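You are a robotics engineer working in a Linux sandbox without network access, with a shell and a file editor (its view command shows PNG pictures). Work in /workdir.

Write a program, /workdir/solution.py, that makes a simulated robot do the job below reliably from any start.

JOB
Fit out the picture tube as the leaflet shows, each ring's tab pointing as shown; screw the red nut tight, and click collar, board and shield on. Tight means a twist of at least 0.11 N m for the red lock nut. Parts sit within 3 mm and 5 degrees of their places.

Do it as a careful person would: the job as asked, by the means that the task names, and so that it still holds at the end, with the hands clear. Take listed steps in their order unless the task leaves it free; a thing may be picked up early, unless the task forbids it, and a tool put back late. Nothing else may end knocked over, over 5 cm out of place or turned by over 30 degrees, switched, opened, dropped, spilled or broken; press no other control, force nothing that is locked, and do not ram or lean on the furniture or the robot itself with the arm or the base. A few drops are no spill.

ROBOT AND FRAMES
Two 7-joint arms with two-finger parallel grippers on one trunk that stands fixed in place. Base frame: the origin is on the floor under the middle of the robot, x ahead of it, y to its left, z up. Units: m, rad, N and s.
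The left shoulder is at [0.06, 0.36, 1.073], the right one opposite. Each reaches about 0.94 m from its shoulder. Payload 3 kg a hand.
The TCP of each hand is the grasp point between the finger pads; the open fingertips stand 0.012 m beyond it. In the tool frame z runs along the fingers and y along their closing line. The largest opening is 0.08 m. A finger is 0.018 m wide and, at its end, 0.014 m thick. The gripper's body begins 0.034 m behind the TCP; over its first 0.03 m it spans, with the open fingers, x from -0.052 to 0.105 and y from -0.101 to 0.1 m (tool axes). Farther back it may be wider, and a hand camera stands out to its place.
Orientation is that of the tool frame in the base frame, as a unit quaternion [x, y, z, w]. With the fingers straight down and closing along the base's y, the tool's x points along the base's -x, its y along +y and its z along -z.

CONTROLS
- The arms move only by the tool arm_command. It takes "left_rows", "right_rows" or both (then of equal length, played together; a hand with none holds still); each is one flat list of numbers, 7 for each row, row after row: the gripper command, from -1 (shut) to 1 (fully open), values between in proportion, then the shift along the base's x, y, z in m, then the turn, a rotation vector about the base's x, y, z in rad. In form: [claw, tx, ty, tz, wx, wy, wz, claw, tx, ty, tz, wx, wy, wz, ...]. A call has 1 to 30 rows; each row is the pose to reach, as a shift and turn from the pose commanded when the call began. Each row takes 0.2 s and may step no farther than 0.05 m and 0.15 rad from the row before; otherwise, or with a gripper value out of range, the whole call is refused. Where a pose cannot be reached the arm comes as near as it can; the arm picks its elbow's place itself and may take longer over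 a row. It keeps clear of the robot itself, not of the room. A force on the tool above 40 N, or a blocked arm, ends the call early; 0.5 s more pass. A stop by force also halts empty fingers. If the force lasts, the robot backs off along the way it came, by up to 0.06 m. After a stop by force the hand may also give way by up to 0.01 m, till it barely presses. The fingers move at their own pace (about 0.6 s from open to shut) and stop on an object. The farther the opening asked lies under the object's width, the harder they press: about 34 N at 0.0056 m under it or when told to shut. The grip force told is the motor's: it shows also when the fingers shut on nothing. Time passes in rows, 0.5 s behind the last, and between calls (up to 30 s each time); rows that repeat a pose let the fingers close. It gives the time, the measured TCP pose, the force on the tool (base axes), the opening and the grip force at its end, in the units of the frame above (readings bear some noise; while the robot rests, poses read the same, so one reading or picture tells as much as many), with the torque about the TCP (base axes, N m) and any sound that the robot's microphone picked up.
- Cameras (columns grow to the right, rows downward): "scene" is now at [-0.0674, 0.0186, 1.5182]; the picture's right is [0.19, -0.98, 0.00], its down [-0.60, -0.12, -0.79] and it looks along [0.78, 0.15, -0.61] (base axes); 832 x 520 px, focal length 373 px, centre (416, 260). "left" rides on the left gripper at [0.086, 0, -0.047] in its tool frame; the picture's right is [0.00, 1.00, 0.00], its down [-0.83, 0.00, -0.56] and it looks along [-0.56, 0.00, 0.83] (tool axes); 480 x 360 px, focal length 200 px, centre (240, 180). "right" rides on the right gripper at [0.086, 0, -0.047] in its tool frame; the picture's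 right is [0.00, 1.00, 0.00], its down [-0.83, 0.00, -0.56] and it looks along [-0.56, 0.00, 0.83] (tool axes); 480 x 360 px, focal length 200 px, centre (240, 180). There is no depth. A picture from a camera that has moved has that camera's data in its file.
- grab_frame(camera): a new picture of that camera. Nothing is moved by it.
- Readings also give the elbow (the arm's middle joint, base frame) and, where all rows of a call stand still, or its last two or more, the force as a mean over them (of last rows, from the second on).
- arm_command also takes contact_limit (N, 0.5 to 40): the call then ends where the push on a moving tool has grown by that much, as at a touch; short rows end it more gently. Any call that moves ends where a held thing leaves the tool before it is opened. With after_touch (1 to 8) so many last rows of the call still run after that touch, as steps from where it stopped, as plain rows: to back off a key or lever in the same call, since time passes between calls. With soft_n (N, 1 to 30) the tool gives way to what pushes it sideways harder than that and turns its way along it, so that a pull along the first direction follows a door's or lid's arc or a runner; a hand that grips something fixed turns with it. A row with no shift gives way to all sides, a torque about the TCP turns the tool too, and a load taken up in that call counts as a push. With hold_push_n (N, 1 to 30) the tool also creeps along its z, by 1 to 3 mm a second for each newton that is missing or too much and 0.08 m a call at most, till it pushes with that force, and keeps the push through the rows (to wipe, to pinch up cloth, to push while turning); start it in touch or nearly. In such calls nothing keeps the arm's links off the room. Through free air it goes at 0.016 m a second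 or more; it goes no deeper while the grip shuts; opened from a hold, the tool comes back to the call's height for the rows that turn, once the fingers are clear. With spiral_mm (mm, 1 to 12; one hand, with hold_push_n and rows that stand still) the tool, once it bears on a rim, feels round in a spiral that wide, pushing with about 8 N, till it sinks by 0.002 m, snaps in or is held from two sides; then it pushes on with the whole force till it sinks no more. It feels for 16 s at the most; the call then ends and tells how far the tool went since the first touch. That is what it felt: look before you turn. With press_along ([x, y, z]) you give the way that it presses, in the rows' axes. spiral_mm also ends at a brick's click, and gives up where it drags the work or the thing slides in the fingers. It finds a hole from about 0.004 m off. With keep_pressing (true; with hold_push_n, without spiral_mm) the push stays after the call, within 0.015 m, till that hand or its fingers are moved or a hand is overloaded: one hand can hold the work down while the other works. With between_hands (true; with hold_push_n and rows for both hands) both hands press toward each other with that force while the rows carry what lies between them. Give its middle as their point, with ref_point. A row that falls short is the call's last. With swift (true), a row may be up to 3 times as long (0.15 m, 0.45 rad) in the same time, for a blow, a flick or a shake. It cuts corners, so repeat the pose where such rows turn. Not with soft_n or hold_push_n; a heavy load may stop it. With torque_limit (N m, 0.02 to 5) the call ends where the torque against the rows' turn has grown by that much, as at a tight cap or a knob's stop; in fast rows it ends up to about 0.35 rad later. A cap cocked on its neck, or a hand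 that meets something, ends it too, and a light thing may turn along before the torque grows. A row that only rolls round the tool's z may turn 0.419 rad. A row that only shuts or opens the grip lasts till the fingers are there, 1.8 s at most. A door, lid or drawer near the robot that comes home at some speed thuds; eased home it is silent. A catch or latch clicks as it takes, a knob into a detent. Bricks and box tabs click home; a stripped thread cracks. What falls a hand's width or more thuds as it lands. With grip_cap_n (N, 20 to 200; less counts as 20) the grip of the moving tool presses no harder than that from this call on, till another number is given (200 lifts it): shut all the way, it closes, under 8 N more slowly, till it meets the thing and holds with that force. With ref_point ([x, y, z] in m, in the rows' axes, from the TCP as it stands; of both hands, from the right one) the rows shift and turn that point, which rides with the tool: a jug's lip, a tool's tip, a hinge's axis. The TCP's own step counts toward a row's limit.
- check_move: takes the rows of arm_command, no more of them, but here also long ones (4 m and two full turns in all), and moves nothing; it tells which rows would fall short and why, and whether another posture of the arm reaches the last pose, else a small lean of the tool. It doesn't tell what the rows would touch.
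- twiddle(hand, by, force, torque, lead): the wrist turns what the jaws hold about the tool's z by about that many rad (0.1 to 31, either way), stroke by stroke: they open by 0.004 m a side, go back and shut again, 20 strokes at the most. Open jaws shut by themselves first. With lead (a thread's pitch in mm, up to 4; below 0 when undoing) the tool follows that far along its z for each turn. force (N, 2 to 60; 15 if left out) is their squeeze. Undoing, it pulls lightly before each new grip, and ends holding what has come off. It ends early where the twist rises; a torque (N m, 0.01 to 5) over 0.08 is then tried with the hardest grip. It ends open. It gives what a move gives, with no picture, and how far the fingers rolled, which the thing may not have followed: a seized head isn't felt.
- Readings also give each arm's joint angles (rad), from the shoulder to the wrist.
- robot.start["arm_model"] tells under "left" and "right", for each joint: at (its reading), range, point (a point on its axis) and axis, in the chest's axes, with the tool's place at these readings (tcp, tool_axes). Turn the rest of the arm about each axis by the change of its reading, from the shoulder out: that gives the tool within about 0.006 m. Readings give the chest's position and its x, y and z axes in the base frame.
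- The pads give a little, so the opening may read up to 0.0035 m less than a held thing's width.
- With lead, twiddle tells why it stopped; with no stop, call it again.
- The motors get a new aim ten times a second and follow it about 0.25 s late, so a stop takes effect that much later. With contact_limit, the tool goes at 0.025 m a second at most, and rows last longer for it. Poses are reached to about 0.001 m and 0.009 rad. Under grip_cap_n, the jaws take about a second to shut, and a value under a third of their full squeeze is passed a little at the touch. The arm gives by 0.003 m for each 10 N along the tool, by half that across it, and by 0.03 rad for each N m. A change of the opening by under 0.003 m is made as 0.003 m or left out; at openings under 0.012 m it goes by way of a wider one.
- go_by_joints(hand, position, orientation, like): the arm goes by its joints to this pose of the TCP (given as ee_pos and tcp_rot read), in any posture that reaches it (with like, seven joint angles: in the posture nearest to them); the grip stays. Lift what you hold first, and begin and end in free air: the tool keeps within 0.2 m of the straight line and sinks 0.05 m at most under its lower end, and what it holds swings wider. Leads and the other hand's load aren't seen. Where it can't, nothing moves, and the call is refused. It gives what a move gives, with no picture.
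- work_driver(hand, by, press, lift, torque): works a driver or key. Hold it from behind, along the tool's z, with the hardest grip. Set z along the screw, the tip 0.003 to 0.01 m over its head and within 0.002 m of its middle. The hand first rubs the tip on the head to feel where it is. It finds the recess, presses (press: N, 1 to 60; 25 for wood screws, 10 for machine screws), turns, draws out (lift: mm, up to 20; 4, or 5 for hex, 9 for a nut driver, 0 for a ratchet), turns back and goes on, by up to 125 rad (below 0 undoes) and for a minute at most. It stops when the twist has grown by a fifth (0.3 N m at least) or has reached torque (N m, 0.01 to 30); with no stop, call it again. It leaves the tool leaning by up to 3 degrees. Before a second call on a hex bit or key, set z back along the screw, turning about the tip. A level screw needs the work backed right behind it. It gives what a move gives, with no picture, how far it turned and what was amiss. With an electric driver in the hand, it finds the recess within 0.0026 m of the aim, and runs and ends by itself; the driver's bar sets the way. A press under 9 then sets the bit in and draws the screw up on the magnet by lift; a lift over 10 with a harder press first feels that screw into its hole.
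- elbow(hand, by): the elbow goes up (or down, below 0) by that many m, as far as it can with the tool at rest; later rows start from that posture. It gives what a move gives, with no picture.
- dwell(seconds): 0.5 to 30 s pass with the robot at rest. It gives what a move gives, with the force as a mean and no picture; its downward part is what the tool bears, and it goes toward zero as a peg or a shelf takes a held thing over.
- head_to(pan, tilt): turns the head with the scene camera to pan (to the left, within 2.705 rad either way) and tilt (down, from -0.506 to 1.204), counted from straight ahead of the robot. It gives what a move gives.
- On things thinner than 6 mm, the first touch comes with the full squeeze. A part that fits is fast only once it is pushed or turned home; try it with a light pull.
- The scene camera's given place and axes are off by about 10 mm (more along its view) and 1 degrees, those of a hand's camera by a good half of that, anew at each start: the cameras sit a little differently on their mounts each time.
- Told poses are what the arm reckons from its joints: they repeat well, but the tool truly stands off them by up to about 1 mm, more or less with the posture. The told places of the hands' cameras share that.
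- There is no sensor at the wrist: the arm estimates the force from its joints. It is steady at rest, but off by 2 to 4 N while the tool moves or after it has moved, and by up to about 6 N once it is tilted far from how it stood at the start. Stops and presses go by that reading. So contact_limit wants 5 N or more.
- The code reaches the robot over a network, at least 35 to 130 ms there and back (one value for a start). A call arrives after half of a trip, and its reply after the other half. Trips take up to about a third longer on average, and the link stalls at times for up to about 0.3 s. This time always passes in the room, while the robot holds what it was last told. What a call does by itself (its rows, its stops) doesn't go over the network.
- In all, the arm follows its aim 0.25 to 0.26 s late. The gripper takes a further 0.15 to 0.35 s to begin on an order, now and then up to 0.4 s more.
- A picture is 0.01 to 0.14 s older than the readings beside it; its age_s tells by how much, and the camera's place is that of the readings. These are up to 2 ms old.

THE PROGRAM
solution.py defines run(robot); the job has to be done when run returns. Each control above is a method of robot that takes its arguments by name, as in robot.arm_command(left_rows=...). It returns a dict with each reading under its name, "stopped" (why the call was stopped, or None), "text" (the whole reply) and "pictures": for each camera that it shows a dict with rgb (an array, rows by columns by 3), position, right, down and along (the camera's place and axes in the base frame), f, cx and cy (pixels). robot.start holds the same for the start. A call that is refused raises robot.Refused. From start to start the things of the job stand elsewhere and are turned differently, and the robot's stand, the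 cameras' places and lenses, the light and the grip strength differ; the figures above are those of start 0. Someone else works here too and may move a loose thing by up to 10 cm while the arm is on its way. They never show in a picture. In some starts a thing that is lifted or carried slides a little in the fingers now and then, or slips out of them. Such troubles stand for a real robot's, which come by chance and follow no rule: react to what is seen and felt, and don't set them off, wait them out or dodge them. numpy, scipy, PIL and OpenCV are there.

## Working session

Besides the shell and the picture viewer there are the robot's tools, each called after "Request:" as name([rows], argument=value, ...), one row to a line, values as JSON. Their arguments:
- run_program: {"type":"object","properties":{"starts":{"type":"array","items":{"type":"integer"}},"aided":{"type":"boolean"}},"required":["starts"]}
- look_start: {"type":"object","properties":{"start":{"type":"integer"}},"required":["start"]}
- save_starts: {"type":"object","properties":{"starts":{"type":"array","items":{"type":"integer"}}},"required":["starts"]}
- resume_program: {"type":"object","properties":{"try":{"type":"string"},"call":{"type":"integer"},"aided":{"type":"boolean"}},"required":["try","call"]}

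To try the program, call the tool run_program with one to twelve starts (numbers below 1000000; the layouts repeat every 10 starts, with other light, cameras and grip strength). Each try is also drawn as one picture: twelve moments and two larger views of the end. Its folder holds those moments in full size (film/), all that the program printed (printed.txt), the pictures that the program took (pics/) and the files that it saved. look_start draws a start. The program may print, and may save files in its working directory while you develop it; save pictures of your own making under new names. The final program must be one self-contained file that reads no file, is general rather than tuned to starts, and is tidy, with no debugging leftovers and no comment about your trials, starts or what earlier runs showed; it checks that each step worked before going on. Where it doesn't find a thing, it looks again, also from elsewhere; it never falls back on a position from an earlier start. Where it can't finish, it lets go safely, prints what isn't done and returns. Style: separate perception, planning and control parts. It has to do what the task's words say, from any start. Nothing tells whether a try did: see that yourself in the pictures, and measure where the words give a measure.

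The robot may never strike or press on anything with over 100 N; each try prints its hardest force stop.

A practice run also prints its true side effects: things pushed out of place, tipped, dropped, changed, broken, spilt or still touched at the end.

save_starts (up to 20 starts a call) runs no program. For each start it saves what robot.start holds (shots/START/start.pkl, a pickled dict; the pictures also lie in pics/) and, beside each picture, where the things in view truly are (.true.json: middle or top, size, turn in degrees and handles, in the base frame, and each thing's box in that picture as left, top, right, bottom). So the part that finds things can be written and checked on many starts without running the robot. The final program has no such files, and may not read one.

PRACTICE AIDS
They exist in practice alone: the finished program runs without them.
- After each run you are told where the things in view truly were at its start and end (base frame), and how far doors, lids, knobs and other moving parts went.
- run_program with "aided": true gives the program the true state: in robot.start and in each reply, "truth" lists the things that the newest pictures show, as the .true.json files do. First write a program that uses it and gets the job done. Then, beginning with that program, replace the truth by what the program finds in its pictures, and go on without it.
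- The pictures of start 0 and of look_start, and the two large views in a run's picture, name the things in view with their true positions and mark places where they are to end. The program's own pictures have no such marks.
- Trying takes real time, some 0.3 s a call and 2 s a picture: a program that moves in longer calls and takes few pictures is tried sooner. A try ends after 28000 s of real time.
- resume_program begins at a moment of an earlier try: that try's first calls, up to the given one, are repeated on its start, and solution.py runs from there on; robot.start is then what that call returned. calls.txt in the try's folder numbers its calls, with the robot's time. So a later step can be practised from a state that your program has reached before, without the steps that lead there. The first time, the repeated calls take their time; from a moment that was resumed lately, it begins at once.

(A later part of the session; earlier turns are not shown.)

```bash
cd /workdir; cat src/54_planner.py
```

```text
def line(start, end, step=0.04, winding=0):
    """The rows from one tool pose to another; `winding` adds full turns to the shortest way round."""
    (yaw, lean), (end_yaw, end_lean) = yaw_and_lean(start), yaw_and_lean(end)
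    shift, turn = end[:3, 3] - start[:3, 3], wrap(end_yaw - yaw) + 2 * np.pi * winding
    count = int(max(norm(shift) / step, np.hypot(1.05 * turn, norm(end_lean - lean)) / 0.14)) + 1
    return [tool_pose(start[:3, 3] + k * shift, yaw + k * turn, lean + k * (end_lean - lean))
            for k in np.arange(1, count + 1) / count]


class Planner:
    """Chooses grasps, viewpoints and ways that keep the arms in reach and clear of the scene."""

    def __init__(self, scene, arms):
        self.scene, self.arms = scene, arms

    def clearances(self, centres, radii, without=None):
        """For each row of spheres, how far each sphere stays over the floor and from all else."""
        points = centres.reshape(-1, 3)
        over = (points[:, 2] - self.scene.floor(points)).reshape(centres.shape[:2]) - radii
        apart = self.scene.distance(points, without, np.tile(radii, len(centres)) + 0.03)
        return over, apart.reshape(centres.shape[:2]) - radii

    def rest_pose(self, arm):
        """Where an idle hand waits."""
        return tool_pose(np.r_[arm.chain.shoulder[:2] + (0.34, 0), self.scene.table.level + 0.33])

    def rate(self, arm, tools, gaps, without=None, lifts=(0.0, 0.05), costs=0.0, most=150):
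        """The cost of each tool pose with the way up from it; infinite if out of reach or in collision.

        Only the `most` poses that are easiest to reach are looked at closely.
        """
        tools = np.asarray(tools)
        costs, gaps = np.array(np.broadcast_to(costs, len(tools))), np.broadcast_to(gaps, len(tools))
        wrists = tools[:, :3, 3] - 0.2 * tools[:, :3, 2]
        costs[norm(wrists - arm.chain.shoulder) > 0.82] = np.inf
        for other in self.arms:
            costs[(norm(wrists[:, :2] - self.rest_pose(other)[:2, 3]) < 0.3) & (other is not arm)] = np.inf
        for lift in lifts:
            chosen = np.flatnonzero(np.isfinite(costs))
            if len(chosen):
                joints, strain = arm.chain.solve(raised(tools[chosen], lift))
                costs[chosen] += strain / len(lifts)
                best = np.argsort(costs[chosen])[:most]
                costs[np.delete(chosen, best)] = np.inf
                for some in np.array_split(best, len(best) // 400 + 1):
                    costs[chosen[some]] += self._crowding(arm.chain.spheres(joints[some], gaps[chosen[some]]), without)
        return costs

    def _crowding(self, centres, without):
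        """The cost of each row of an arm's spheres for being near things; infinite where they touch."""
        over, apart = self.clearances(centres, Chain.RADII, without)
        wanted = np.where(Chain.RADII > 0.02, 20 * MM, 7 * MM)
        clear = (apart.min(1) > 0.7 * MM) & ((over - 3 * MM * (Chain.RADII > 0)).min(1) > -0.3 * MM)
        return np.where(clear, 3 * np.maximum(1 - apart / wanted, 0).max(1) ** 2, np.inf)

    def resting(self, part):
        """A part's pose, lifted out of the floor if it was seen slightly too low."""
        skin = np.r_[apply(part.frame, part.kind.skin), [part.frame[:3, 3]]]
        return raised(part.frame, np.clip((self.scene.floor(skin) - skin[:, 2]).max(), 0, 4 * MM))

    def release_pose(self, kind, goal, grasp_tool):
        """The tool pose at which a part bound for its seat `goal` is let go."""
        tool = goal @ grasp_tool
        lowest = self.scene.tube.frame[2, 3] + (0.087 if kind is COIL else LOWEST_OVER_NECK)
        if kind is NUT:
            tool = raised(tool, self.scene.tube.frame[2, 3] + THREAD_START - goal[2, 3])
        return raised(tool, max(lowest - tool[2, 3], 0))

    def hover_height(self, kind, seat):
        """How far over its seat a part is lined up."""
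        top = self.scene.tube.frame[2, 3] + self.scene.tube.kind.height
        return top - seat[2, 3] + {COIL: 0.055, YOKE: 0.02}.get(kind, 0.012)

    def _transfers(self, arm, part, goals, fitting, goal_costs=0.0):
        """The ways in which an arm can bring a part to one of the `goals`."""
        frame, grasps = self.resting(part), grasps_for(part.kind, fitting)
        costs = [grasp.cost_for(part) for grasp in grasps]
        costs = self.rate(arm, [grasp.start(frame) for grasp in grasps], [grasp.opening for grasp in grasps],
                          part, costs=costs, most=400 if fitting else 1200)
        best = [i for i in np.argsort(costs)[:60 if fitting else 14] if np.isfinite(costs[i])]
        pairs = list(itertools.product([grasps[i] for i in best], goals))
        if not pairs:
            return []
        costs = np.add.outer(costs[best] + 0.4 * arm.parked, np.broadcast_to(goal_costs, len(goals))).ravel()
        costs += [0.15 * abs(wrap(yaw_of(goal) - yaw_of(frame))) for _, goal in pairs]
        tools = [self.release_pose(part.kind, goal, grasp.tool) if fitting else goal @ grasp.tool
                 for grasp, goal in pairs]
        lift = self.hover_height(part.kind, goals[0]) + 0.015 if fitting else 0.05  # with some reach to spare
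        lift -= tools[0][2, 3] - (goals[0] @ pairs[0][0].tool)[2, 3]
        gaps = [grasp.width + 6 * MM if fitting else grasp.opening for grasp, _ in pairs]
        fall = 4 * MM if part.kind.height < 10 * MM and not fitting else 0.0  # the fingertips may land first
        costs = self.rate(arm, tools, gaps, part, (fall, lift), costs, most=300)
        return [Transfer(arm, *pair, fitting, cost) for pair, cost in zip(pairs, costs) if np.isfinite(cost)]

    def fitting(self, part):
        """The best transfer of a part straight to its seat, or None."""
        turns = np.arange(0, 2 * np.pi - 0.01, part.kind.period or 20 * DEG)
        goals = [self.scene.seat_of(part) @ upright((0, 0, 0), turn) for turn in turns]
        transfers = [transfer for arm in self.arms for transfer in self._transfers(arm, part, goals, True)]
        return min(transfers, key=lambda transfer: transfer.cost, default=None)

    def free_spots(self, arm, part):
        """Poses on the table or the ring board at which an arm may set a part down, and their costs."""
        table, radius = self.scene.table, part.kind.shape[0].radii[0] if part.kind in RINGS else part.kind.radius
        grid = np.array(list(itertools.product(*(spread(-half, half, 0.01) for half in table.half), [0])))
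        points = apply(table.frame, grid)
        points = points[(table.inset(points) > radius + 0.02) & (grid[:, 0] < 0.06 - radius)]
        points[:, 2] = self.scene.floor(points)
        rim = [self.scene.floor(points + (radius + 3 * MM) * heading(angle)) for angle in np.arange(8) * np.pi / 4]
        room = self.scene.distance(points + 6 * MM * UP, part) - radius
        fitter = min(self.arms, key=lambda other: norm(self.scene.tube.frame[:3, 3] - other.chain.shoulder))
        stretch, own = (norm(points[:, :2] - some.chain.shoulder[:2]) for some in (fitter, arm))
        costs = (2 * np.maximum(1 - room / 0.05, 0) ** 2 + 2 * norm(points - part.frame[:3, 3])
                 + 40 * np.maximum(stretch - 0.74, 0) + 10 * np.maximum(own - 0.76, 0))
        costs[(np.abs(rim - points[:, 2]).max(0) > MM) | (room < 6 * MM) | (stretch > 0.79) | (own > 0.88)] = np.inf
        spots = []
        while len(spots) < 24 and np.isfinite(costs.min()):
            best = costs.argmin()
            spots.append((points[best] + MM * UP, costs[best]))
            costs[norm(points - points[best]) < 0.025] = np.inf
        turns = yaw_of(part.frame) + np.arange(12) * 30 * DEG
        goals = [(upright(point, turn), cost) for point, cost in spots for turn in turns]
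        if part.kind in RINGS and goals:
            tabs = np.array([apply(goal, np.array([32, 0, 2]) * MM) for goal, _ in goals])
            clear_of_plates = (tabs[:, 2] > table.level + PLATE) | (self.scene.off_plates(tabs) > 8 * MM)
            goals = list(itertools.compress(goals, clear_of_plates & (self.scene.distance(tabs, part) > 12 * MM)))
        return [goal for goal, _ in goals], [cost for _, cost in goals]

    def shifting(self, part, sake=None):
        """The best transfer of a part to a free spot from where it can be fitted, or None.

        It may be shifted for the `sake` of another part, which then has to be free for fitting.
        """
        transfers = []
        for arm in self.arms:
            goals, costs = self.free_spots(arm, part)
            transfers += self._transfers(arm, part, goals, False, costs)
        frame, tried, found = part.frame, [], []
        for transfer in sorted(transfers, key=lambda transfer: transfer.cost):
            if len(tried) < (8 if found else 40) and not any(transfer.goal is goal for goal in tried):
                tried.append(transfer.goal)
                part.frame = transfer.goal
                sequel = self.fitting(sake or part)
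                if sequel:
                    found.append((transfer.cost + sequel.cost, len(found), transfer))
        part.frame = frame
        return min(found)[2] if found else None

    def awkwardness(self, part, points):
        """How hard a part would be to take at these points of the table: far off, or hemmed in."""
        stretch = np.min([norm(points[:, :2] - arm.chain.shoulder[:2]) for arm in self.arms], 0)
        room = self.scene.distance(points + 0.055 * UP, part, 0.2)
        return 30 * np.maximum(stretch - 0.74, 0) + 8 * np.maximum(1 - room / 0.13, 0) ** 2

    def _slides(self, part, lengths):
        """The shifts along the table that would bring a flat part to an easier place, and what each gains."""
        foot = np.r_[part.frame[:2, 3], self.scene.table.level]
        shifts = np.array([length * heading(bearing * DEG) for length in lengths for bearing in range(0, 360, 12)])
        track = foot + np.multiply.outer(np.linspace(0, 1, 14), shifts)
        gain = self.awkwardness(part, foot[None]) - self.awkwardness(part, track[-1])
        points, skin = track.reshape(-1, 3), part.kind.skin
        for room, wanted in ((self.scene.distance(points + 12 * MM * UP, part), 0.9 * part.kind.radius),
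                             (self.scene.off_plates(points), norm(skin[skin[:, 2] < PLATE, :2]).max() + 5 * MM)):
            squeeze = np.maximum(min(wanted, room[0]) - room.reshape(track.shape[:2]).min(0), 0) / wanted
            gain -= np.where(squeeze < 0.4, 12 * squeeze ** 2, np.inf)
        useful = (gain > 0.3) & (self.scene.table.inset(track[-1]) > part.kind.radius) & (part.kind not in (COIL, YOKE))
        return shifts[useful], gain[useful]

    def raking(self, yoke, part):
        """A Raking that draws a part nearer, or None.  The rim comes down behind the part's middle."""
        middle, hooks, shifts, merits = np.r_[part.frame[:2, 3], self.scene.table.level + 10 * MM], [], [], []
        for (shift, gain), aside in itertools.product(zip(*self._slides(part, (0.03, 0.05))), (0, -1, 1)):
            hooks += list(shifted(RAKES, middle - 19 * MM * unit(shift) + aside * 8 * MM * np.cross(UP, unit(shift))))
            shifts += [shift] * len(RAKES)
            merits += [gain - 2 * abs(aside)] * len(RAKES)
        frame, grasp, found = yoke.frame, RAKE_GRASPS[0], []
        rim = apply(inverse(grasp.tool), 43 * MM * heading(np.arange(12) * 30 * DEG))
        for arm in self.arms if hooks else ():
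            holds = self.rate(arm, [hold.start(frame) for hold in RAKE_GRASPS], grasp.opening, yoke)
            costs, yoke.frame = holds.min() - np.array(merits), None
            for share in (0.0, 1.0, 0.5):
                tools = shifted(np.array(hooks), share * np.array(shifts))
                costs = self.rate(arm, tools, grasp.width, part, (0.0, 0.035), costs, most=1200)
                for i in np.flatnonzero(np.isfinite(costs)):
                    room = self.scene.distance(apply(tools[i], rim), part, 0.01).min()
                    costs[i] += max(1 - room / (5 * MM), 0) if room > 0 else np.inf
            yoke.frame = frame
            found += [Raking(arm, RAKE_GRASPS[holds.argmin()], frame, hooks[i], shifts[i], costs[i])
                      for i in np.flatnonzero(np.isfinite(costs))]
        return min(found, key=lambda raking: raking.cost, default=None)

    def dragging(self, part):
        """A Drag that brings a flat part to an easier place, or None."""
        shifts, gain = self._slides(part, (0.02, 0.035, 0.05, 0.07, 0.1, 0.13))
        frame, found = self.resting(part), []
        top = apply(frame, UP * FLAT_TOPS.get(part.kind, part.kind.height))
        sites = apply(inverse(frame), top - 4 * MM * unit(shifts))  # behind the middle, lest the part tip
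        slant = 2 * (1 + PRESSES[:, 2, 2])
        for arm in self.arms:
            starts = self.rate(arm, shifted(PRESSES, top), 0.0, part, (0.0, 0.04), slant, most=1500)
            drags = [Drag(arm, sites[j], PRESSES[i], shifts[j], turn * DEG, starts[i] - 2 * gain[j] + abs(turn) / 60)
                     for i in np.argsort(starts)[:8] if np.isfinite(starts[i])
                     for j in range(len(shifts)) for turn in (0, -20, 20, -40, 40)]
            for share in (1.0, 0.5, 0.25, 0.75, 0.0):
                if drags:
                    tools = [drag.tool(apply(frame, drag.site), share) for drag in drags]
                    for drag, cost in zip(drags, self.rate(arm, tools, 0.0, part, (0.0,), most=3000)):
                        drag.cost += cost / 2
                    drags = [drag for drag in drags if np.isfinite(drag.cost)]
            found += drags
        return min(found, key=lambda drag: drag.cost, default=None)

    def making_room(self, part):
        """The Transfer of the tube to a place close by that most helps a hand get at a part; None if none helps."""
        scene, tube = self.scene, self.scene.tube
        if not any(other.kind is BOARD for other in scene.loose):  # the board covers the neck
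            return None
        frame, present, found = tube.frame, self.next_move(part), []
        for length, bearing in itertools.product((0.03, 0.06), range(0, 360, 30)):
            track = shifted(np.tile(frame, (4, 1, 1)), np.outer(np.linspace(0, length, 4), heading(bearing * DEG)))
            room = np.array([scene.room_for(tube, stop) for stop in track])
            if (room > np.minimum(room[0] - MM, 4 * MM)).all():
                tube.frame = track[-1]
                sequel = self.next_move(part)
                tube.frame = frame
                if sequel and (present is None or sequel.cost < present.cost - 0.7):
                    found += [transfer for arm in self.arms
                              for transfer in self._transfers(arm, tube, track[-1:], False, sequel.cost + 30 * length)]
        return min(found, key=lambda transfer: transfer.cost, default=None)

    def handover(self, giver, taker):
        """The tool pose at which one arm offers its load, and the tool pose and grasp with which the other takes it.

        The hands face each other, crosswise, so that the part's underside becomes its top.
        """
        part, level = giver.load, self.scene.table.level
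        upturned = giver.grip @ pose(UP * part.kind.height, (np.pi, 0, 0))
        grasps = [grasp for grasp in grasps_for(part.kind, False)
                  if grasp.lean == 0 and abs((upturned @ grasp.tool)[1, 1]) < 0.2]
        across = pose(turn=np.cross(UP, unit(taker.chain.shoulder - giver.chain.shoulder)) * np.pi / 2)
        places = itertools.product((0.52, 0.6, 0.68), np.arange(-3, 4) * 0.08, level + np.array([0.2, 0.28, 0.36]))
        offers = np.array([placed_at(across, place) @ upright((0, 0, 0), roll * DEG)
                           for place in places for roll in range(0, 360, 45)])
        costs = 8 * (offers[:, 2, 3] - level) + 60 * np.maximum(0.12 - self.scene.table.inset(offers[:, :3, 3]), 0)
        costs = self.rate(giver, offers, giver.gap, part, costs=costs, most=len(offers))
        ratings = np.array([self.rate(taker, offers @ upturned @ grasp.tool, grasp.opening, part,
                                      costs=costs + grasp.cost) for grasp in grasps])
        if np.isinf(ratings.min()):
            raise Failed(f"the {part.kind.name} cannot be turned over")
        i, j = np.unravel_index(ratings.argmin(), ratings.shape)
        return offers[j], offers[j] @ upturned @ grasps[i].tool, grasps[i]

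    def centring(self, coil):
        """A Drag that slides the coil to the middle of the tube's base, pressing where it sticks out."""
        shift = (self.scene.seat_of(coil) - coil.frame)[:3, 3] * [1, 1, 0]
        drags = []
        for site, along in zip(*COIL.shape[0].line(np.arange(0, 360, 10) * DEG)):
            outward = coil.frame[:3, :3] @ np.cross(along, UP)
            askew = 1 + unit(coil.frame[:3, :3] @ (site * [1, 1, 0])) @ unit(shift)
            for lean, side in itertools.product((10, 20, 30), (1, -1)):
                press = tool_pose((0, 0, 0), np.arctan2(*(side * outward[1::-1])), (0, side * lean * DEG))
                press = press @ pose((-side * 4 * MM, 0, -FINGERTIP - COIL.shape[0].radius))
                drags += [Drag(arm, site, press, shift, 0.0, 6 * askew + lean / 30) for arm in self.arms]
        for arm in self.arms:
            mine = [drag for drag in drags if drag.arm is arm]
            for drag, cost in zip(mine, self.rate(arm, [drag.start(coil.frame) for drag in mine], Drag.opening, coil)):
                drag.cost += cost
        best = min(drags, key=lambda drag: drag.cost)
        if np.isinf(best.cost):
            raise Failed("no hand gets at the coil")
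        return best

    def next_move(self, part):
        """The plan that brings a part to its seat, or else nearer to being fitted; None if there is none."""
        if part.kind in THIN and self.scene.height_on_neck(part) < DOWN:
            return None
        plan = self.fitting(part)
        if plan is None or part.misses:
            plan = min(filter(None, (plan, self.shifting(part))), key=lambda plan: plan.cost, default=None)
        if plan is None or not plan.fits and plan.cost > 6:
            return self.dragging(part) or plan
        return plan

    def still_good(self, part, plan):
        """Whether a plan can be carried out with the part where it is now known to lie."""
        gap = 0.0 if isinstance(plan, Drag) else plan.opening
        return self.rate(plan.arm, [plan.start(self.resting(part))], gap, part, (0.0, 0.04))[0] < max(plan.cost, 3) + 1

    def spot_for_load(self, arm):
        """A free pose on the table for the part that an arm holds, or else the one that it came from."""
        goals, costs = self.free_spots(arm, arm.load)
        if goals:
            tools = np.array(goals) @ inverse(arm.grip)
            costs = self.rate(arm, tools, arm.gap + 12 * MM, arm.load, (2 * MM, 0.04), costs)
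            if np.isfinite(costs.min()):
                return goals[costs.argmin()]
        return arm.taken_at @ arm.grip

    def feasible(self, arm, tool):
        """Whether an arm can bring what it holds to a tool pose, if only just."""
        joints, strain = arm.chain.solve(tool[None])
        apart = self.clearances(arm.chain.spheres(joints, arm.gap), Chain.RADII, arm.load)[1]
        return np.isfinite(strain[0]) and apart.min() > -3 * MM

    @staticmethod
    def carried(part, grip):
        """The grip to reckon with in placing a part: the coil is left to droop, as it levels out on landing."""
        if part.kind is not COIL:
            return grip
        level = pose(turn=(0, np.pi, 0))
        site = apply(inverse(grip), 7.8 * MM * UP)
        levelled = level @ upright(-7.8 * MM * UP, yaw_of(level @ grip)) @ pose(-site)
        return shifted(levelled, apply(grip - levelled, 5 * MM * UP) * [1, 1, 0])

    def wrench(self, nut):
        """The arm and the upright tool pose with which the nut is turned."""
        point = apply(self.scene.tube.frame, UP * (LOWEST_OVER_NECK + 4 * MM))
        arm = min(self.arms, key=lambda arm: norm(point - arm.chain.shoulder))
        tools = np.array([tool_pose(point, yaw * DEG) for yaw in range(0, 360, 15)])
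        roll = arm.chain.solve(tools)[0][:, 6] - (arm.chain.low[6] + arm.chain.high[6]) / 2
        costs = self.rate(arm, tools, 52 * MM, nut, costs=np.abs(roll))
        if np.isinf(costs.min()):
            raise Failed("no hand gets round the nut")
        return arm, tools[costs.argmin()]

    def pinch(self, ring, frame):
        """The arm and the tool pose whose fingers, in shutting, sweep a ring's tab to where `frame` has it."""
        grasps = [Grasp((32, 0, 2.1), yaw, lean, 9.4, 9.5) for yaw in (0, 180) for lean in range(-40, 41, 8)]
        options = []
        for arm in self.arms:
            costs = self.rate(arm, [frame @ grasp.tool for grasp in grasps], PINCH_OPENING, ring,
                              costs=[grasp.cost + 0.4 * arm.parked for grasp in grasps])
            options.append((costs.min(), arm, frame @ grasps[costs.argmin()].tool))
        cost, arm, tool = min(options, key=lambda option: option[0])
        if np.isinf(cost):
            raise Failed(f"no hand gets at the tab of the {ring.kind.name}")
        return arm, tool

    def glances(self, arm, target, gap):
        """The poses from which a part is looked at on the way to a tool pose; the last lies right over that."""
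        options = list(itertools.product((-35, 35, -20, 20, 0), (0.085, 0.06)))
        tools = [nudged(target, np.r_[UP * height, UP * turn * DEG]) for turn, height in options]
        costs = self.rate(arm, tools, gap, None, (0.0,), [-abs(turn) / 35 - 10 * height for turn, height in options])
        return [tools[costs.argmin()]] * bool(np.isfinite(costs.min())) + [raised(target, 0.04)]

    def viewpoint(self, arm, point, distance, bearing, pitch):
        """A tool pose from which the camera sees a point, as near as may be to the wish.

        The camera is to look along `bearing`, `pitch` away from straight down.
        """
        camera = arm.mount
        changes = np.array(list(itertools.product(np.arange(-6, 6) * 30, (-10, 0, 12, 24), (1, 1.2, 1.45, 1.75))))
        tools = []
        for turn, flatter, farther in changes:
            tool = tool_pose(point, bearing + turn * DEG, (0, np.arccos(camera[2, 2]) - pitch - flatter * DEG))
            tools.append(tool @ pose(-camera[:3, 3] - distance * farther * camera[:3, 2]))
        costs = np.abs(changes[:, 0]) / 40 + np.abs(changes[:, 1]) / 25 + 3 * (changes[:, 2] - 1)
        costs = self.rate(arm, tools, arm.gap, arm.load, (-0.015, 0.02), costs, most=200)
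        return tools[costs.argmin()] if np.isfinite(costs.min()) else None

    def untwisted(self, arm):
        """The posture with the elbow up, if the arm's elbow has swung aside and there is room to bring it back."""
        joints, strain = arm.chain.solve(arm.aim[None])
        path = np.linspace(arm.joints, joints[0], 5)
        spheres = arm.chain.spheres(path, arm.gap)
        room = np.minimum(*self.clearances(spheres, Chain.RADII))[:, :-1].min()
        swung = norm(spheres[0, -1] - spheres[-1, -1]) > 0.03
        return joints[0] if swung and room > 8 * MM and np.isfinite(strain[0]) and np.ptp(path, 0).max() < 1.2 else None

    def _load_points(self, arm):
        """Points of the held part in the tool frame, also as they would hang if it drooped."""
        if arm.load is None:
            return np.zeros((0, 3))
        skin = arm.load.kind.skin
        points = apply(arm.grip, skin[::len(skin) // 50 + 1])
        return np.r_[points, points + np.outer(0.25 * norm(points[:, :2]), UP)]

    def _way_cost(self, arm, tools):
        """The cost of a way (the first pose is its start); infinite if it is blocked."""
        tools = np.array(tools)
        joints, strain = arm.chain.solve(tools)
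        stretch = norm(tools[:3, :3, 3] - 0.2 * tools[:3, :3, 2] - arm.chain.shoulder)
        strain[:3] = np.where(np.isinf(strain[:3]) & (stretch <= max(stretch[0], 0.7)), 0, strain[:3])
        if np.isinf(strain).any() or np.abs(np.diff(joints, axis=0)).max() > 0.7:
            return np.inf
        load = self._load_points(arm)
        centres = np.concatenate([arm.chain.spheres(joints, max(arm.gap, arm.opening)),
                                  load @ tools[:, :3, :3].transpose(0, 2, 1) + tools[:, None, :3, 3]], 1)
        radii = np.r_[Chain.RADII, np.zeros(len(load))]
        clear = np.minimum(*self.clearances(centres, radii, arm.load)).min(1)
        for other in self.arms:
            if other is not arm:
                bulky = Chain.RADII > 0.01
                theirs = other.chain.spheres(other.joints[None], other.gap)[0, bulky]
                apart = norm(centres[:, radii > 0.01, None] - theirs) - Chain.RADII[bulky]
                clear = np.minimum(clear, (apart.min(2) - radii[radii > 0.01]).min(1) - 0.02)
        steps = np.arange(len(clear))
        ends = np.minimum(clear[0] + 4 * MM * steps, clear[-1] + 4 * MM * steps[::-1])
        if (clear < np.minimum(12 * MM, ends - 6 * MM)).any():
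            return np.inf
        cost = len(tools) + 12 * (np.maximum(1 - clear / 0.03, 0) ** 2).sum() + 0.5 * strain.sum()
        if arm.load is not None:  # what may slip is carried over the table, well within its edges
            cost += 60 * np.maximum(0.1 - self.scene.table.inset((tools @ arm.grip)[:, :3, 3]), 0).sum()
        return cost

    def _detour(self, arm, tool, height, pull, side=0.0, rise=1.0, lean=1.0):
        """Two stops that lead away from a tool pose.

        The first lies the share `rise` of the way up to `height` over the table.  The second lies at
        that height, drawn in toward the shoulder and to the `side`, with that share of the lean.
        """
        climb = max(self.scene.table.level + height - tool[2, 3], 0)
        inward = unit((arm.chain.shoulder - tool[:3, 3]) * [1, 1, 0])
        tools = shifted(np.tile(raised(tool, rise * climb), (10, 1, 1)), np.outer(np.arange(10) * 0.02, inward))
        first = tools[np.argmin(arm.chain.solve(tools)[1] + 0.3 * np.arange(10))]
        position = first[:3, 3] + (1 - rise) * climb * UP + pull * inward + side * np.cross(UP, inward)
        yaw, tilt = yaw_and_lean(tool)
        return [first, tool_pose(position, yaw, lean * tilt)]

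    def way(self, arm, goal):
        """Rows that take an arm from where it is to a tool pose through free air."""
        start = arm.aim
        joints = arm.chain.solve(np.array([start, goal]))[0]
        turn = wrap(yaw_and_lean(goal)[0] - yaw_and_lean(start)[0])
        winding = round((np.diff(joints[:, 0] - joints[:, 6])[0] * arm.chain.axes[0, 2] - turn) / (2 * np.pi))
        plain = [[option] * 2 for option in itertools.product((0.0, 0.12, 0.2, 0.27, 0.33, 0.39), (0.0, 0.1))]
        random = np.random.default_rng(0).uniform((0.1, -0.03, -0.12, 0, 0), (0.42, 0.2, 0.12, 1, 1), (400, 2, 5))
        best, best_cost = None, np.inf
        for number, (leave, arrive) in enumerate([*plain, *random]):
            if best and number % 40 == len(plain) and best_cost < len(best) + 0.2 * number + 12:
                break
            stops = [start, *self._detour(arm, start, *leave), *self._detour(arm, goal, *arrive)[::-1], goal]
            rows = [row for leg, (first, second) in enumerate(zip(stops, stops[1:]))
                    if leg == 2 or norm(step_between(first, second)) > 1e-6
                    for row in line(first, second, winding=winding * (leg == 2))]
            cost = self._way_cost(arm, [start, *rows]) if len(rows) < best_cost else np.inf
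            if cost < best_cost:
                best, best_cost = rows, cost
        best = best or line(start, goal, winding=winding)
        if np.isinf(min(best_cost, self._way_cost(arm, [start, *best]))):
            raise Failed(f"the {arm.hand} arm has no free way")
        return best
```

```bash
cd /workdir; pkill -f t_sim.py; grep -c FAIL sim_board.txt sim_yoke.txt; grep FAIL sim_board.txt sim_yoke.txt | cut -c1-200; ls runs | tail -30; cat drop.py; cat src/20_parts.py
```

```text
sim_board.txt:3
sim_yoke.txt:1
sim_board.txt:board L3 s1 [1012.  432.] FAIL the board is out of reach 40s coi:l0.8 RECOVER ROOM[0. 0.] yok:l>4.8 yok:l>1.4 RECOVER yok:l1.0 ROOM[0. 0.] RAKE0 RECOVER
sim_board.txt:board L8 s2 [993. 519.] FAIL the board is out of reach 74s yok:l>0.6 coi:l0.6 RECOVER ROOM[0. 0.] yok:l>-0.3 RAKE1 yok:l>-1.2 RAKE0 RECOVER yok:l1.3 ROOM[0. 0.] RAKE0 RECOVER
sim_board.txt:board L3 s3 [910. 428.] FAIL the left arm has no free way 220s coi:l0.8 RECOVER yok:l>4.8 yok:l1.0
sim_yoke.txt:yoke L9 s3 [987. 207.] FAIL the yoke is out of reach 27s coi:l0.9 RECOVER ROOM[0. 0.] RAKE0
034_start78
034_start79
035_start80
035_start81
035_start83
035_start84
035_start85
035_start87
035_start88
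035_start97
036_start82
036_start86
036_start89
036_start90
036_start91
036_start92
036_start93
036_start94
037_start1
037_start2
037_start5
037_start6
037_start7
037_start8
038_start92
039_start92
040_start92
041_start2
042_start92
043_start92


# ---- drop test (practice only) ----
_rng = np.random.default_rng()
class _T: armed = None; done = set(); p = 0.6; kinds = None; last = 11
_travel = Arm.travel
def _tr(self, tools):
    part = self.load
    if _T.armed is not None and part is _T.armed and len(tools) > 4:
        _T.armed = None; _T.done.add(id(part)); k = int(_rng.integers(1, len(tools)))
        rows = []
        for i, t in enumerate(tools[:k + 3]):
            rows += [-1.0 if i < k else float(min((self.gap + 0.008) / 0.04 - 1, 1)), *map(float, step_between(self.aim, t))]
        try: self.link.call('arm_command', **{self.hand + '_rows': rows})
        except Failed as e: _log('NOTE no drop', e); return _travel(self, tools)
        self.aim, self.opening, self.parked = self.tool, 0, False
        part.frame, part.lost, self.load = self.tool @ self.grip, True, None
        self.set_fingers(0)
        _log('NOTE DROPPED', part.kind.name, 'row %d/%d' % (k, len(tools)), np.round(tools[k][:3, 3] * 1000), 'rel tube', np.round(apply(inverse(_D.job.scene.tube.frame), tools[k][:3, 3]) * 1000))
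        raise Failed('the %s was dropped' % part.kind.name)
    return _travel(self, tools)
Arm.travel = _tr
_lu = Job.line_up
def _l(self, arm, turn):
    part = arm.load
    if id(part) not in _T.done:
        _T.done.add(id(part))
        if _rng.random() < _T.p and (not _T.kinds or part.kind.name in _T.kinds): _T.armed = part
    return _lu(self, arm, turn)
Job.line_up = _l
def _jr(self):
    self.survey(); self.gauge_tube(); sc = self.scene
    board = sc.parts[10]
    for i, part in enumerate(sc.parts[:_T.last + 1]):
        self.link.fast = False
        trouble = self.persist(self.attempt, part, 5)
        if trouble:
            print('GAVE UP', part.kind.name, trouble); _log('NOTE GAVE UP', part.kind.name, trouble)
            if part.kind in (YOKE, BOARD): return
            sc.loose.remove(part)
            if 2 <= i <= 7:
                for q in sc.parts[i + 1:9]: q.seat = raised(q.seat, -4.2 * MM)
            continue
        sc.mount(part)
        if part.kind in (COIL, YOKE) and _T.last > 9: self.persist(self.lay_ready, board, 2)
Job.run = _jr
@functools.lru_cache(maxsize=None)
def hand_kind(gap):
    """The palm and the fingers of a hand in its tool frame, with the fingers `gap` mm apart."""
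    shape = [Box(None, (-19, 19), (-101, 101), (-100, -34))]
    for side in (-1, 1):
        shape += [Box(None, (-9.5, 9.5), sorted((side * (gap / 2 - 0.5), side * (gap / 2 + 14))), (-10, 12)),
                  Box(None, (-11, 11), sorted((side * (gap / 2 + 1), side * (gap / 2 + 26))), (-34, -8))]
    return Kind("hand", shape)


def magnet_ring(colour):
    return Kind(f"{colour} ring", [Cone(colour, 21.3, (0, 4.2), bore=14.8),
                                   Box(colour, (20.5, 36), (-4.75, 4.75), (0, 4.2))])


TUBE = Kind("tube", [
    Box("dark", (-85.4, 85.4), (-105.4, 105.4), (1.5, 20.6)),
    Box("dark", (-83.4, 83.4), (-103.4, 103.4), (0, 22), sharp=False),
    Box("dark", (-66, 66), (-80, 80), (22, 48), sharp=False),
    Box("dark", (-56, 56), (-68, 68), (48, 66), sharp=False),
    Cone("dark", (62, 45), (66, 88), sharp=False),
    Cone("grey", (45, 30), (88, 102), sharp=False),
    Cone("grey", (30, 17), (102, 118), sharp=False),
    Cone("grey", (17, 11), (118, 131), sharp=False),
    Cone("grey", 11.1, (131, 202.5)),
    Cone("grey", (11.1, 8), (202.5, 204.5), sharp=False),
    Cone("black", 4.7, (204.5, 214.2)),
    Box("red", (-57, -46), (-9, 9), (70, 84), sharp=False),
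    *(Box(colour, (31, 44.7), (-5.75, 5.75), (92, 102.8), yaw=bearing * DEG)
      for colour, bearing in (("red", 0), ("black", 120), ("black", -120)))], mistakes=[np.pi])
# What the tube's funnel bulges beyond those blocks; it counts only where room for the hands is sought.
BULGE = Kind("funnel", [Box(None, (-x, x), (-y, y), z)
                        for x, y, z in ((50, 89, (22, 48)), (44, 82, (48, 58)), (36, 74, (58, 68)))])
COIL = Kind("coil", [Loop("blue", (76.3, 96.3), 5)], np.pi)
YOKE = Kind("yoke", [
    Cone("white", 42.5, (0, 4)),
    Cone("copper", 40.5, (4, 9)),
    Cone("copper", (40.5, 27), (9, 16.5)),
    Cone("black", 26.5, (16.5, 36)),
    Cone("white", 22, (36, 40)),
    Cone("white", 14.3, (40, 76), bore=11.5),
    Box("tan", (23, 33.7), (-11.8, 11.8), (21, 35)),
    Box("white", (40, 44), (7, 11), (-6, 3)),
    Box("white", (40, 44), (-11, -7), (-6, 3))])
RINGS = PURPLE, GREEN, YELLOW = [magnet_ring(colour) for colour in ("purple", "green", "yellow")]
SPACER = Kind("spacer", [Cone("white", 19.5, (0, 4.2), bore=14.5)], 0)
NUT = Kind("nut", [Cone("red", 19.7, (0, 9), bore=14.6)], 0)
COLLAR = Kind("collar", [Cone("steel", 15.7, (8.8, 9), bore=11.3), Cone(None, 15.7, (0, 8.8), bore=11.3)], 0)
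BOARD = Kind("board", [
    Cone("black", 9, (0, 13)),
    Box("brown", (-33, 33), (-28, 28), (13, 14.5)),
    Box("black", (-18, 6), (-17, 17), (14.5, 18.5)),
    Box("white", (25.7, 32.3), (-12, 12), (14.5, 22.5)),
    Cone("blue", 2.5, (14.5, 22.5), at=(28, 21)),
    Cone("blue", 2.5, (14.5, 22.5), at=(28, -21))], mistakes=[np.pi])
SHIELD = Kind("shield", [Box("steel", (-13.8, 13.8), (-18.8, 18.8), (13.4, 13.6)),
                         Box(None, (-13.8, 13.8), (-18.8, 18.8), (0, 13.4))], np.pi, [np.pi / 2])
STANDS = [
    Kind(name, [Box("pale", (-length / 2, length / 2), (-width / 2, width / 2), (0, 8)), *posts], period)
    for name, length, width, period, posts in (
        ("ring board", 185, 270, 2 * np.pi, [Cone("black", radius, z, at=(x, y))
                                             for x in (14, -54) for y in (-100, -33.3, 33.3, 100)
                                             for radius, z in ((16, (8, 16)), (14, (16, 18.5)))]),
        ("yoke rest", 100, 100, np.pi / 2, [Cone("black", 36, (8, 18)), Cone("black", 24, (18, 21))]),
        ("board rest", 70, 60, np.pi, [Cone("black", 3.5, (8, 16))]))]
POSTS = {kind: Kind("posts", kind.shape[1:]) for kind in STANDS}
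PLATE = 8 * MM  # the thickness of the stands' plates

# The leaflet: each part with its place in the tube's frame, in the order of fitting.
LEAFLET = [(kind, upright(np.array([x, 0, z]) * MM, yaw * DEG)) for kind, x, z, yaw in (
    (COIL, 0, 22, 0), (YOKE, 0, 104, 0),
    (PURPLE, 0, 144, -90), (SPACER, 0, 148.2, 0),
    (GREEN, 0, 152.4, 0), (SPACER, 0, 156.6, 0),
    (YELLOW, 0, 160.8, 90), (SPACER, 0, 165, 0),
    (NUT, 0, 169.2, 0), (COLLAR, 0, 180, 0), (BOARD, 0, 205, 0), (SHIELD, -6, 219.7, 0))]
THIN = (*RINGS, SPACER)
CLICKING = (COLLAR, BOARD, SHIELD)
# The shiny parts take on the colours around them; these stand-ins keep only what does not change.
SHINY = {COLLAR: Kind("collar", [Cone(None, 15.7, (0, 9), bore=11.3)], 0),
         SHIELD: Kind("shield", [Box(None, (-13.8, 13.8), (-18.8, 18.8), (0, 13.6)),
                                 *(Cone("hole", 1.35, (13.5, 13.7), at=(7 * x, 7 * y))
                                   for x in range(-1, 2) for y in range(-2, 3))], np.pi)}
FLAT_TOPS = {BOARD: 18.5 * MM}  # where fingertips press on a part whose middle is not its highest point
YOKE_PLAY = 30 * MM  # how far over its seat the yoke may bear on the funnel and still settle when let go
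DOWN = 5.5 * MM  # a ring that is nearer to its seat cannot be gripped apart from those below
THREAD_START = 174 * MM  # where the nut's underside meets the thread
LOWEST_OVER_NECK = 183.5 * MM  # the lowest tool point at which the palm clears the neck
PAST_NECK = 24.5 * MM  # the finger gap that lets the tips past the neck and onto the collar
FINGERTIP = 12.4 * MM  # beyond the tool point
```

```bash
cd /workdir; cat off.py | head -60; for r in 037_start7 037_start6; do d=$(ls -d runs/*${r}* | head -1); echo $d; ls $d | head -5; f=$(find $d -name log.txt); grep -n -i "collar" $f | cut -c1-190 | head -40; done
```

```text
"offline replay helpers"
import glob, pickle, numpy as np, lib
from lib import *
from tools import grid, save, up, overlay
np.set_printoptions(precision=2, suppress=True, linewidth=200)
def D(run,s): return glob.glob('/workdir/runs/%03d_start%d'%(run,s))[0]
def P(d,n): return pickle.load(open(f'{d}/{n}.pkl','rb'))
def V(d,n,st=None):
    p,h,tool,gap,truth=P(d,'v%03d'%n); v=View(p,h,tool,gap); v.truth=truth; v.n=n
    if st:
        c=Calibration(); c.mount=st['mount']; c.tint=st['tint']; c.correct(v)
    return v
class FakeRobot:
    class Refused(Exception): pass
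    def __init__(s,d): s.start=P(d,'start')
def job_at(d,st):
    j=Job(FakeRobot(d)); j.calibration.mount=st['mount']; j.calibration.tint=st['tint']
    sc=j.scene=Scene(Area(*st['table'])); j.planner=Planner(sc,j.arms)
    for t,f,l in zip([sc.tube,sc.stands[0],*sc.parts,*sc.stands[1:]],st['frames'],st['lost']): t.frame,t.lost=f,l
    for p,l in zip(sc.parts,st['loose']):
        if not l: sc.mount(p)
    try:
        _,(corner,g),fx=P(d,'room'); c=Clutter.__new__(Clutter); c.corner,c.grid=corner,np.float64(g); sc.clutter=c
        sc.fixtures=[Body(Kind('leaflet',[Box(None,*np.c_[lo,hi]/MM)]),f) for f,lo,hi in fx]
    except FileNotFoundError: pass
    return j
TN = {'tube': 'picture tube', 'coil': 'blue degaussing coil', 'yoke': 'deflection yoke', 'purple ring': 'purple magnet ring', 'green ring': 'green magnet ring', 'yellow ring': 'yellow magnet ring', 'spacer': 'white spacer', 'nut': 'red lock nut', 'collar': 'steel neck collar', 'board': 'brown neck board', 'shield': 'tin shield', 'ring board': 'ring board'}
def err(kind,frame,truth):
    T=[t for t in truth or [] if t['name']==TN[kind.name]]
    if not T or frame is None: return np.full(4,np.nan)
    m={'yoke':np.array([0,0,.035]),'tube':np.array([0,0,.108])}.get(kind.name,(kind.skin.min(0)+kind.skin.max(0))/2)
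    c=apply(frame,m); t=min(T,key=lambda t:norm(t['centre']-c))
    return np.r_[(c-t['centre'])*1000, wrap(yaw_of(frame)-(t['yaw']-90)*DEG,kind.period)/DEG if kind.period else 0]
def steps(d,name): return [f.split('/')[-1][:-4] for f in sorted(glob.glob(f'{d}/{name}[0-9]*.pkl'))]

def add_stands(j,d):
    "find the rests in an old run's survey"
    st,(ns,ar,_)=P(d,steps(d,'find_things')[0]); j0=job_at(d,P(d,steps(d,'track_tube')[0])[0]); views=[V(d,n,st) for n in ns]
    find_things(j0.scene,j0.scene.stands,views,j0.scene.table)
    for a,b in zip(j.scene.stands,j0.scene.stands): a.frame,a.lost=b.frame,b.lost
    j.scene.clutter=Clutter(views,j.scene.table,j0.scene.others()+j.scene.fixtures)
runs/037_start7
calls.txt
confirm021.pkl
confirm029.pkl
confirm034.pkl
confirm042.pkl
2:  45 c35   find_things v16 tube [615, -299, 860]; coil [768, -63, 859]; yoke [827, -219, 863]; purple ring [486, -431, 876]; spacer [445, -575, 876]; green ring [441, -480, 875]; spacer [4
70: 263 c139   find_things v40 tube [615, -299, 860]; purple ring [463, -346, 865]; spacer [445, -575, 876]; green ring [441, -480, 875]; spacer [490, -526, 876]; yellow ring [395, -529, 877
103: 346 c189   find_things v53 tube [615, -298, 860]; spacer [533, -398, 860]; green ring [441, -480, 875]; spacer [490, -526, 876]; yellow ring [395, -529, 877]; spacer [536, -478, 875]; n
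113: 375 c205   find_things v57 tube [615, -298, 860]; spacer [533, -398, 860]; green ring [441, -480, 875]; spacer [490, -526, 876]; yellow ring [395, -529, 877]; spacer [536, -478, 875]; n
123: 429 c239   find_things v67 tube [615, -298, 860]; spacer [533, -398, 861]; green ring [441, -480, 875]; spacer [490, -526, 876]; yellow ring [395, -529, 877]; spacer [536, -478, 875]; n
134: 478 c261   find_things v73 tube [615, -298, 860]; spacer [528, -402, 861]; green ring [438, -486, 876]; spacer [487, -534, 875]; yellow ring [395, -529, 877]; spacer [534, -485, 875]; n
214: 663 c365   find_things v99 tube [615, -299, 860]; yellow ring [513, -404, 870]; spacer [534, -485, 875]; nut [399, -624, 876]; collar [350, -578, 876]; board [834, -456, 860]; shield [3
320:1006 c490 ATTEMPT collar
321:1006 c490  APPROACH collar
322:1015 c495   confirm v134 collar [346.3, -581.3, 875.9] y-41 t0 ERR [-0.7  0.7  0.4] yaw 0 tilt 1 | 0.87/0.93 0.90/0.94 0.89/0.94 0.86/0.94
323:1015 c495  TAKE collar right yaw 60 lean 10 cost 1.0 goal [0.614, -0.299, 1.039]
325:1024 c502   held_pose v135 collar [345.7, -581.5, 922.6] y-41 t1 ERR [-1.3  0.5 -0.9] yaw 0 tilt 1 d[ 0.1 -0.1  0.3  0.1  0.8  0. ] | 0.50/0.85 0.50/0.86
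328:1028 c504    NOTE DROPPED collar row 4/11 [ 470. -452. 1012.] rel tube [-28. 209. 153.]
329:1028 c504    FAILED the collar was dropped
332:1031 c505 ATTEMPT collar
333:1031 c505  FIND collar
334:1036 c509   find_things v137 tube [614, -299, 859]; collar [447, -472, 875]; board [834, -456, 860]; shield [334, -493, 867]; ring board [425, -519, 858]; yoke rest [879, -335, 859]; boa
335:1036 c509  APPROACH collar
336:1041 c513   confirm v139 collar [446.2, -472.0, 874.5] y-46 t27 ERR [-0.8 -0.3 -0.5] yaw 0 tilt 154 | 0.44/0.36 0.74/0.77 0.52/0.48 0.75/0.76
337:1041 c513  TAKE collar right yaw 90 lean 10 cost 0.4 goal [0.614, -0.299, 1.039]
339:1054 c523   held_pose v140 collar [445.7, -471.9, 921.1] y-46 t27 ERR [-1.2 -0.2 -0.9] yaw 0 tilt 154 d[-0.1 -0.  -0.2 -0.  -0.  -0. ] | 0.50/0.50 0.50/0.41
341:1056 c525   held_pose v141 collar [614.5, -298.8, 1085.7] y-51 t1 ERR [-0.5  0.1 -0.8] yaw 0 tilt 180 d[-0.1 -0.  -0.2  0.  -0.8  0. ] | 0.50/0.72 0.50/0.71
351:1080 c540  FAILED the collar does not click
354:1083 c541 ATTEMPT collar
355:1083 c541  FIND collar
356:1083 c542   fitted_pose v142 collar [614.4, -298.9, 1040.2] y129 t0 ERR [-1.6  0.1  0.7] yaw 0 tilt 180 off[-0.   0.1  0.7  0.  -0.1  0. ] | 0.36/0.71 0.38/0.72 0.39/0.71 0.12/0.21
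358:1083 c542  APPROACH collar
359:1089 c546   confirm v144 collar [614.5, -298.8, 1039.8] y134 t0 ERR [-1.5  0.2  0.3] yaw 0 tilt 180 | 0.50/0.69 0.50/0.72 0.50/0.70 0.50/0.70
360:1089 c546  TAKE collar right yaw 255 lean 0 cost 0.2 goal [0.614, -0.299, 1.039]
362:1098 c553   held_pose v145 collar [614.4, -299.1, 1086.7] y134 t0 ERR [-1.6 -0.1 -0.8] yaw 0 tilt 180 d[-0.  -0.1  0.3  0.1 -0.  -0. ] | 0.50/0.73 0.50/0.72
364:1099 c555   held_pose v146 collar [614.7, -299.0, 1085.5] y129 t0 ERR [-1.3  0.  -1. ] yaw 0 tilt 180 d[-0.2  0.   0.1 -0.  -0.1  0. ] | 0.50/0.71 0.50/0.70
373:1121 c569  FAILED the collar does not click
376:1124 c570 ATTEMPT collar
377:1124 c570  FIND collar
378:1124 c571   fitted_pose v147 collar [614.5, -298.7, 1039.7] y129 t0 ERR [-0.5 -0.7  0.2] yaw 0 tilt 180 off[-0.1  0.1  0.3 -0.  -0.1 -0. ] | 0.64/0.77 0.60/0.78 0.60/0.79 0.25/0.23
380:1124 c571  APPROACH collar
381:1129 c575   confirm v149 collar [614.9, -298.6, 1039.0] y131 t0 ERR [-0.1 -0.6 -0.5] yaw 0 tilt 180 | 0.50/0.71 0.50/0.71 0.50/0.72 0.50/0.73
382:1129 c575  TAKE collar right yaw 270 lean 0 cost 0.2 goal [0.615, -0.299, 1.039]
384:1137 c582   held_pose v150 collar [615.0, -298.9, 1086.6] y131 t0 ERR [-0.   0.1 -0.9] yaw 0 tilt 180 d[-0.4 -0.  -0.3  0.  -0.3 -0. ] | 0.50/0.74 0.50/0.73
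386:1139 c584   held_pose v151 collar [614.7, -298.7, 1085.4] y129 t0 ERR [-0.2  0.3 -1.1] yaw 0 tilt 179 d[ 0.1 -0.  -0.1 -0.  -0.  -0. ] | 0.50/0.74 0.50/0.73
runs/037_start6
calls.txt
confirm029.pkl
confirm033.pkl
confirm042.pkl
confirm047.pkl
2:  41 c32   find_things v16 tube [651, 150, 860]; coil [667, 397, 860]; yoke [649, 471, 870]; purple ring [655, -37, 876]; spacer [725, -102, 877]; green ring [657, -104, 876]; spacer [727,
3:  94 c52   find_things v24 tube [651, 150, 860]; coil [667, 397, 860]; yoke [649, 471, 870]; purple ring [655, -37, 876]; spacer [725, -102, 877]; green ring [657, -104, 876]; spacer [727,
88: 334 c192   find_things v55 tube [651, 150, 860]; spacer [697, -42, 876]; green ring [657, -104, 876]; spacer [727, -168, 876]; yellow ring [660, -171, 877]; spacer [723, -35, 876]; nut [
169: 564 c326   find_things v86 tube [652, 150, 860]; nut [679, 20, 861]; collar [662, -238, 876]; board [857, 480, 866]; shield [569, -141, 865]; ring board [672, -137, 859]; yoke rest [860
187: 714 c361 ATTEMPT collar
188: 714 c361  APPROACH collar
189: 725 c368   confirm v94 collar [662.0, -237.2, 876.6] y-2 t0 ERR [-0.  -0.2  1.1] yaw 0 tilt 0 | 0.85/0.94 0.84/0.94 0.78/0.94 0.81/0.94
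190: 725 c368  TAKE collar right yaw 75 lean -10 cost 1.4 goal [0.651, 0.15, 1.04]
192: 734 c375   held_pose v95 collar [662.1, -236.7, 923.4] y-2 t1 ERR [ 0.1  0.2 -0.1] yaw 0 tilt 0 d[ 0.4  0.1 -0.1  0.  -0.6 -0. ] | 0.50/0.89 0.50/0.89
195: 740 c377    NOTE DROPPED collar row 5/11 [ 656.  -28. 1028.] rel tube [ 13. 177. 168.]
196: 740 c377    FAILED the collar was dropped
199: 743 c378 ATTEMPT collar
200: 743 c378  FIND collar
201: 756 c385   find_things v97 tube [651, 150, 860]; collar [654, 27, 861]; board [857, 480, 866]; shield [569, -141, 865]; ring board [672, -137, 859]; yoke rest [860, 335, 859]; board res
202: 756 c385  APPROACH collar
203: 769 c392   confirm v99 collar [654.1, 27.6, 860.5] y0 t0 ERR [ 0.1 -0.4  1. ] yaw 0 tilt 180 | 0.63/0.76 0.62/0.68 0.62/0.84 0.67/0.77
204: 769 c392  TAKE collar right yaw 90 lean -10 cost 2.0 goal [0.651, 0.15, 1.04]
206: 781 c400   held_pose v100 collar [654.0, 28.0, 907.7] y0 t0 ERR [1.  0.  0.2] yaw 0 tilt 180 d[ 0.4  0.  -0.1  0.  -0.4 -0. ] | 0.50/0.77 0.50/0.76
208: 785 c402   held_pose v101 collar [652.2, 150.6, 1085.6] y-34 t0 ERR [ 0.2 -0.3  0.1] yaw 0 tilt 179 d[-0.1 -0.   0.   0.1  0.  -0. ] | 0.50/0.79 0.50/0.79
216: 806 c415  FAILED the collar does not click
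219: 809 c416 ATTEMPT collar
220: 809 c416  FIND collar
221: 809 c417   fitted_pose v102 collar [651.5, 149.6, 1064.2] y-175 t0 ERR [-0.5 -0.4 24.7] yaw 0 tilt 180 off[ 0.1 -0.  24.2  0.   0.  -0. ] | -0.38/0.75 0.24/0.43 0.28/0.58 -0.41/0.67
223: 818 c421   fitted_pose v103 collar None off | 0.05/0.69 0.22/0.37 0.23/0.36 0.14/0.30
225: 822 c423   fitted_pose v104 collar None off | 0.18/0.73 0.17/0.35 0.18/0.36 0.20/0.28
227: 832 c427   find_things v106 tube [651, 150, 860]; collar LOST; board [857, 480, 866]; shield [569, -141, 865]; ring board [672, -137, 859]; yoke rest [860, 335, 859]; board rest [848, 4
228: 870 c449   find_things v114 tube [651, 150, 860]; collar LOST; board [857, 480, 866]; shield [569, -141, 865]; ring board [672, -137, 859]; yoke rest [860, 335, 859]; board rest LOST | 
229: 909 c469   find_things v122 tube [651, 150, 860]; collar LOST; board [857, 480, 866]; shield [569, -141, 865]; ring board [672, -137, 859]; yoke rest [860, 335, 859]; board rest LOST | 
230: 949 c489   find_things v130 tube [651, 150, 860]; collar [563, -142, 869]; board [857, 480, 866]; shield [569, -141, 865]; ring board [672, -137, 859]; yoke rest [860, 335, 859]; board 
231: 949 c489  APPROACH collar
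232: 967 c496   confirm v132 collar [563.0, -141.7, 869.0] y-1 t14 ERR [ -90.  -292.1 -170.7] yaw 0 tilt 180 LOST | 0.54/0.32 0.61/0.27
233: 967 c496   FIND collar
234: 999 c516    find_things v140 tube [651, 150, 860]; collar [839, 466, 878]; board [857, 480, 866]; shield [569, -141, 865]; ring board [672, -137, 859]; yoke rest [860, 335, 859]; board 
235:1023 c523   confirm v142 collar [839.3, 466.0, 877.9] y-1 t8 ERR [ 187.9  316.  -161.6] yaw 0 tilt 180 LOST | 0.20/0.29 0.12/0.36
236:1023 c523   FIND collar
237:1032 c528    find_things v144 tube [651, 150, 860]; collar LOST; board [857, 480, 866]; shield [569, -141, 865]; ring board [672, -137, 859]; yoke rest [860, 335, 859]; board rest LOST |
238:1065 c548    find_things v152 tube [651, 150, 860]; collar LOST; board [857, 480, 866]; shield [569, -141, 865]; ring board [672, -137, 859]; yoke rest [860, 335, 859]; board rest [850, 
239:1101 c568    find_things v160 tube [651, 150, 860]; collar LOST; board [857, 480, 866]; shield [569, -141, 865]; ring board [672, -137, 859]; yoke rest [860, 335, 859]; board rest [850, 
240:1137 c589    find_things v168 tube [651, 150, 860]; collar [562, -141, 870]; board [857, 480, 866]; shield [569, -141, 865]; ring board [672, -137, 859]; yoke rest [860, 335, 859]; board
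241:1148 c595   confirm v170 collar [561.6, -140.9, 870.2] y-0 t0 ERR [ -90.4 -290.9 -169.3] yaw 0 tilt 180 LOST | 0.57/0.38 0.54/0.45
```

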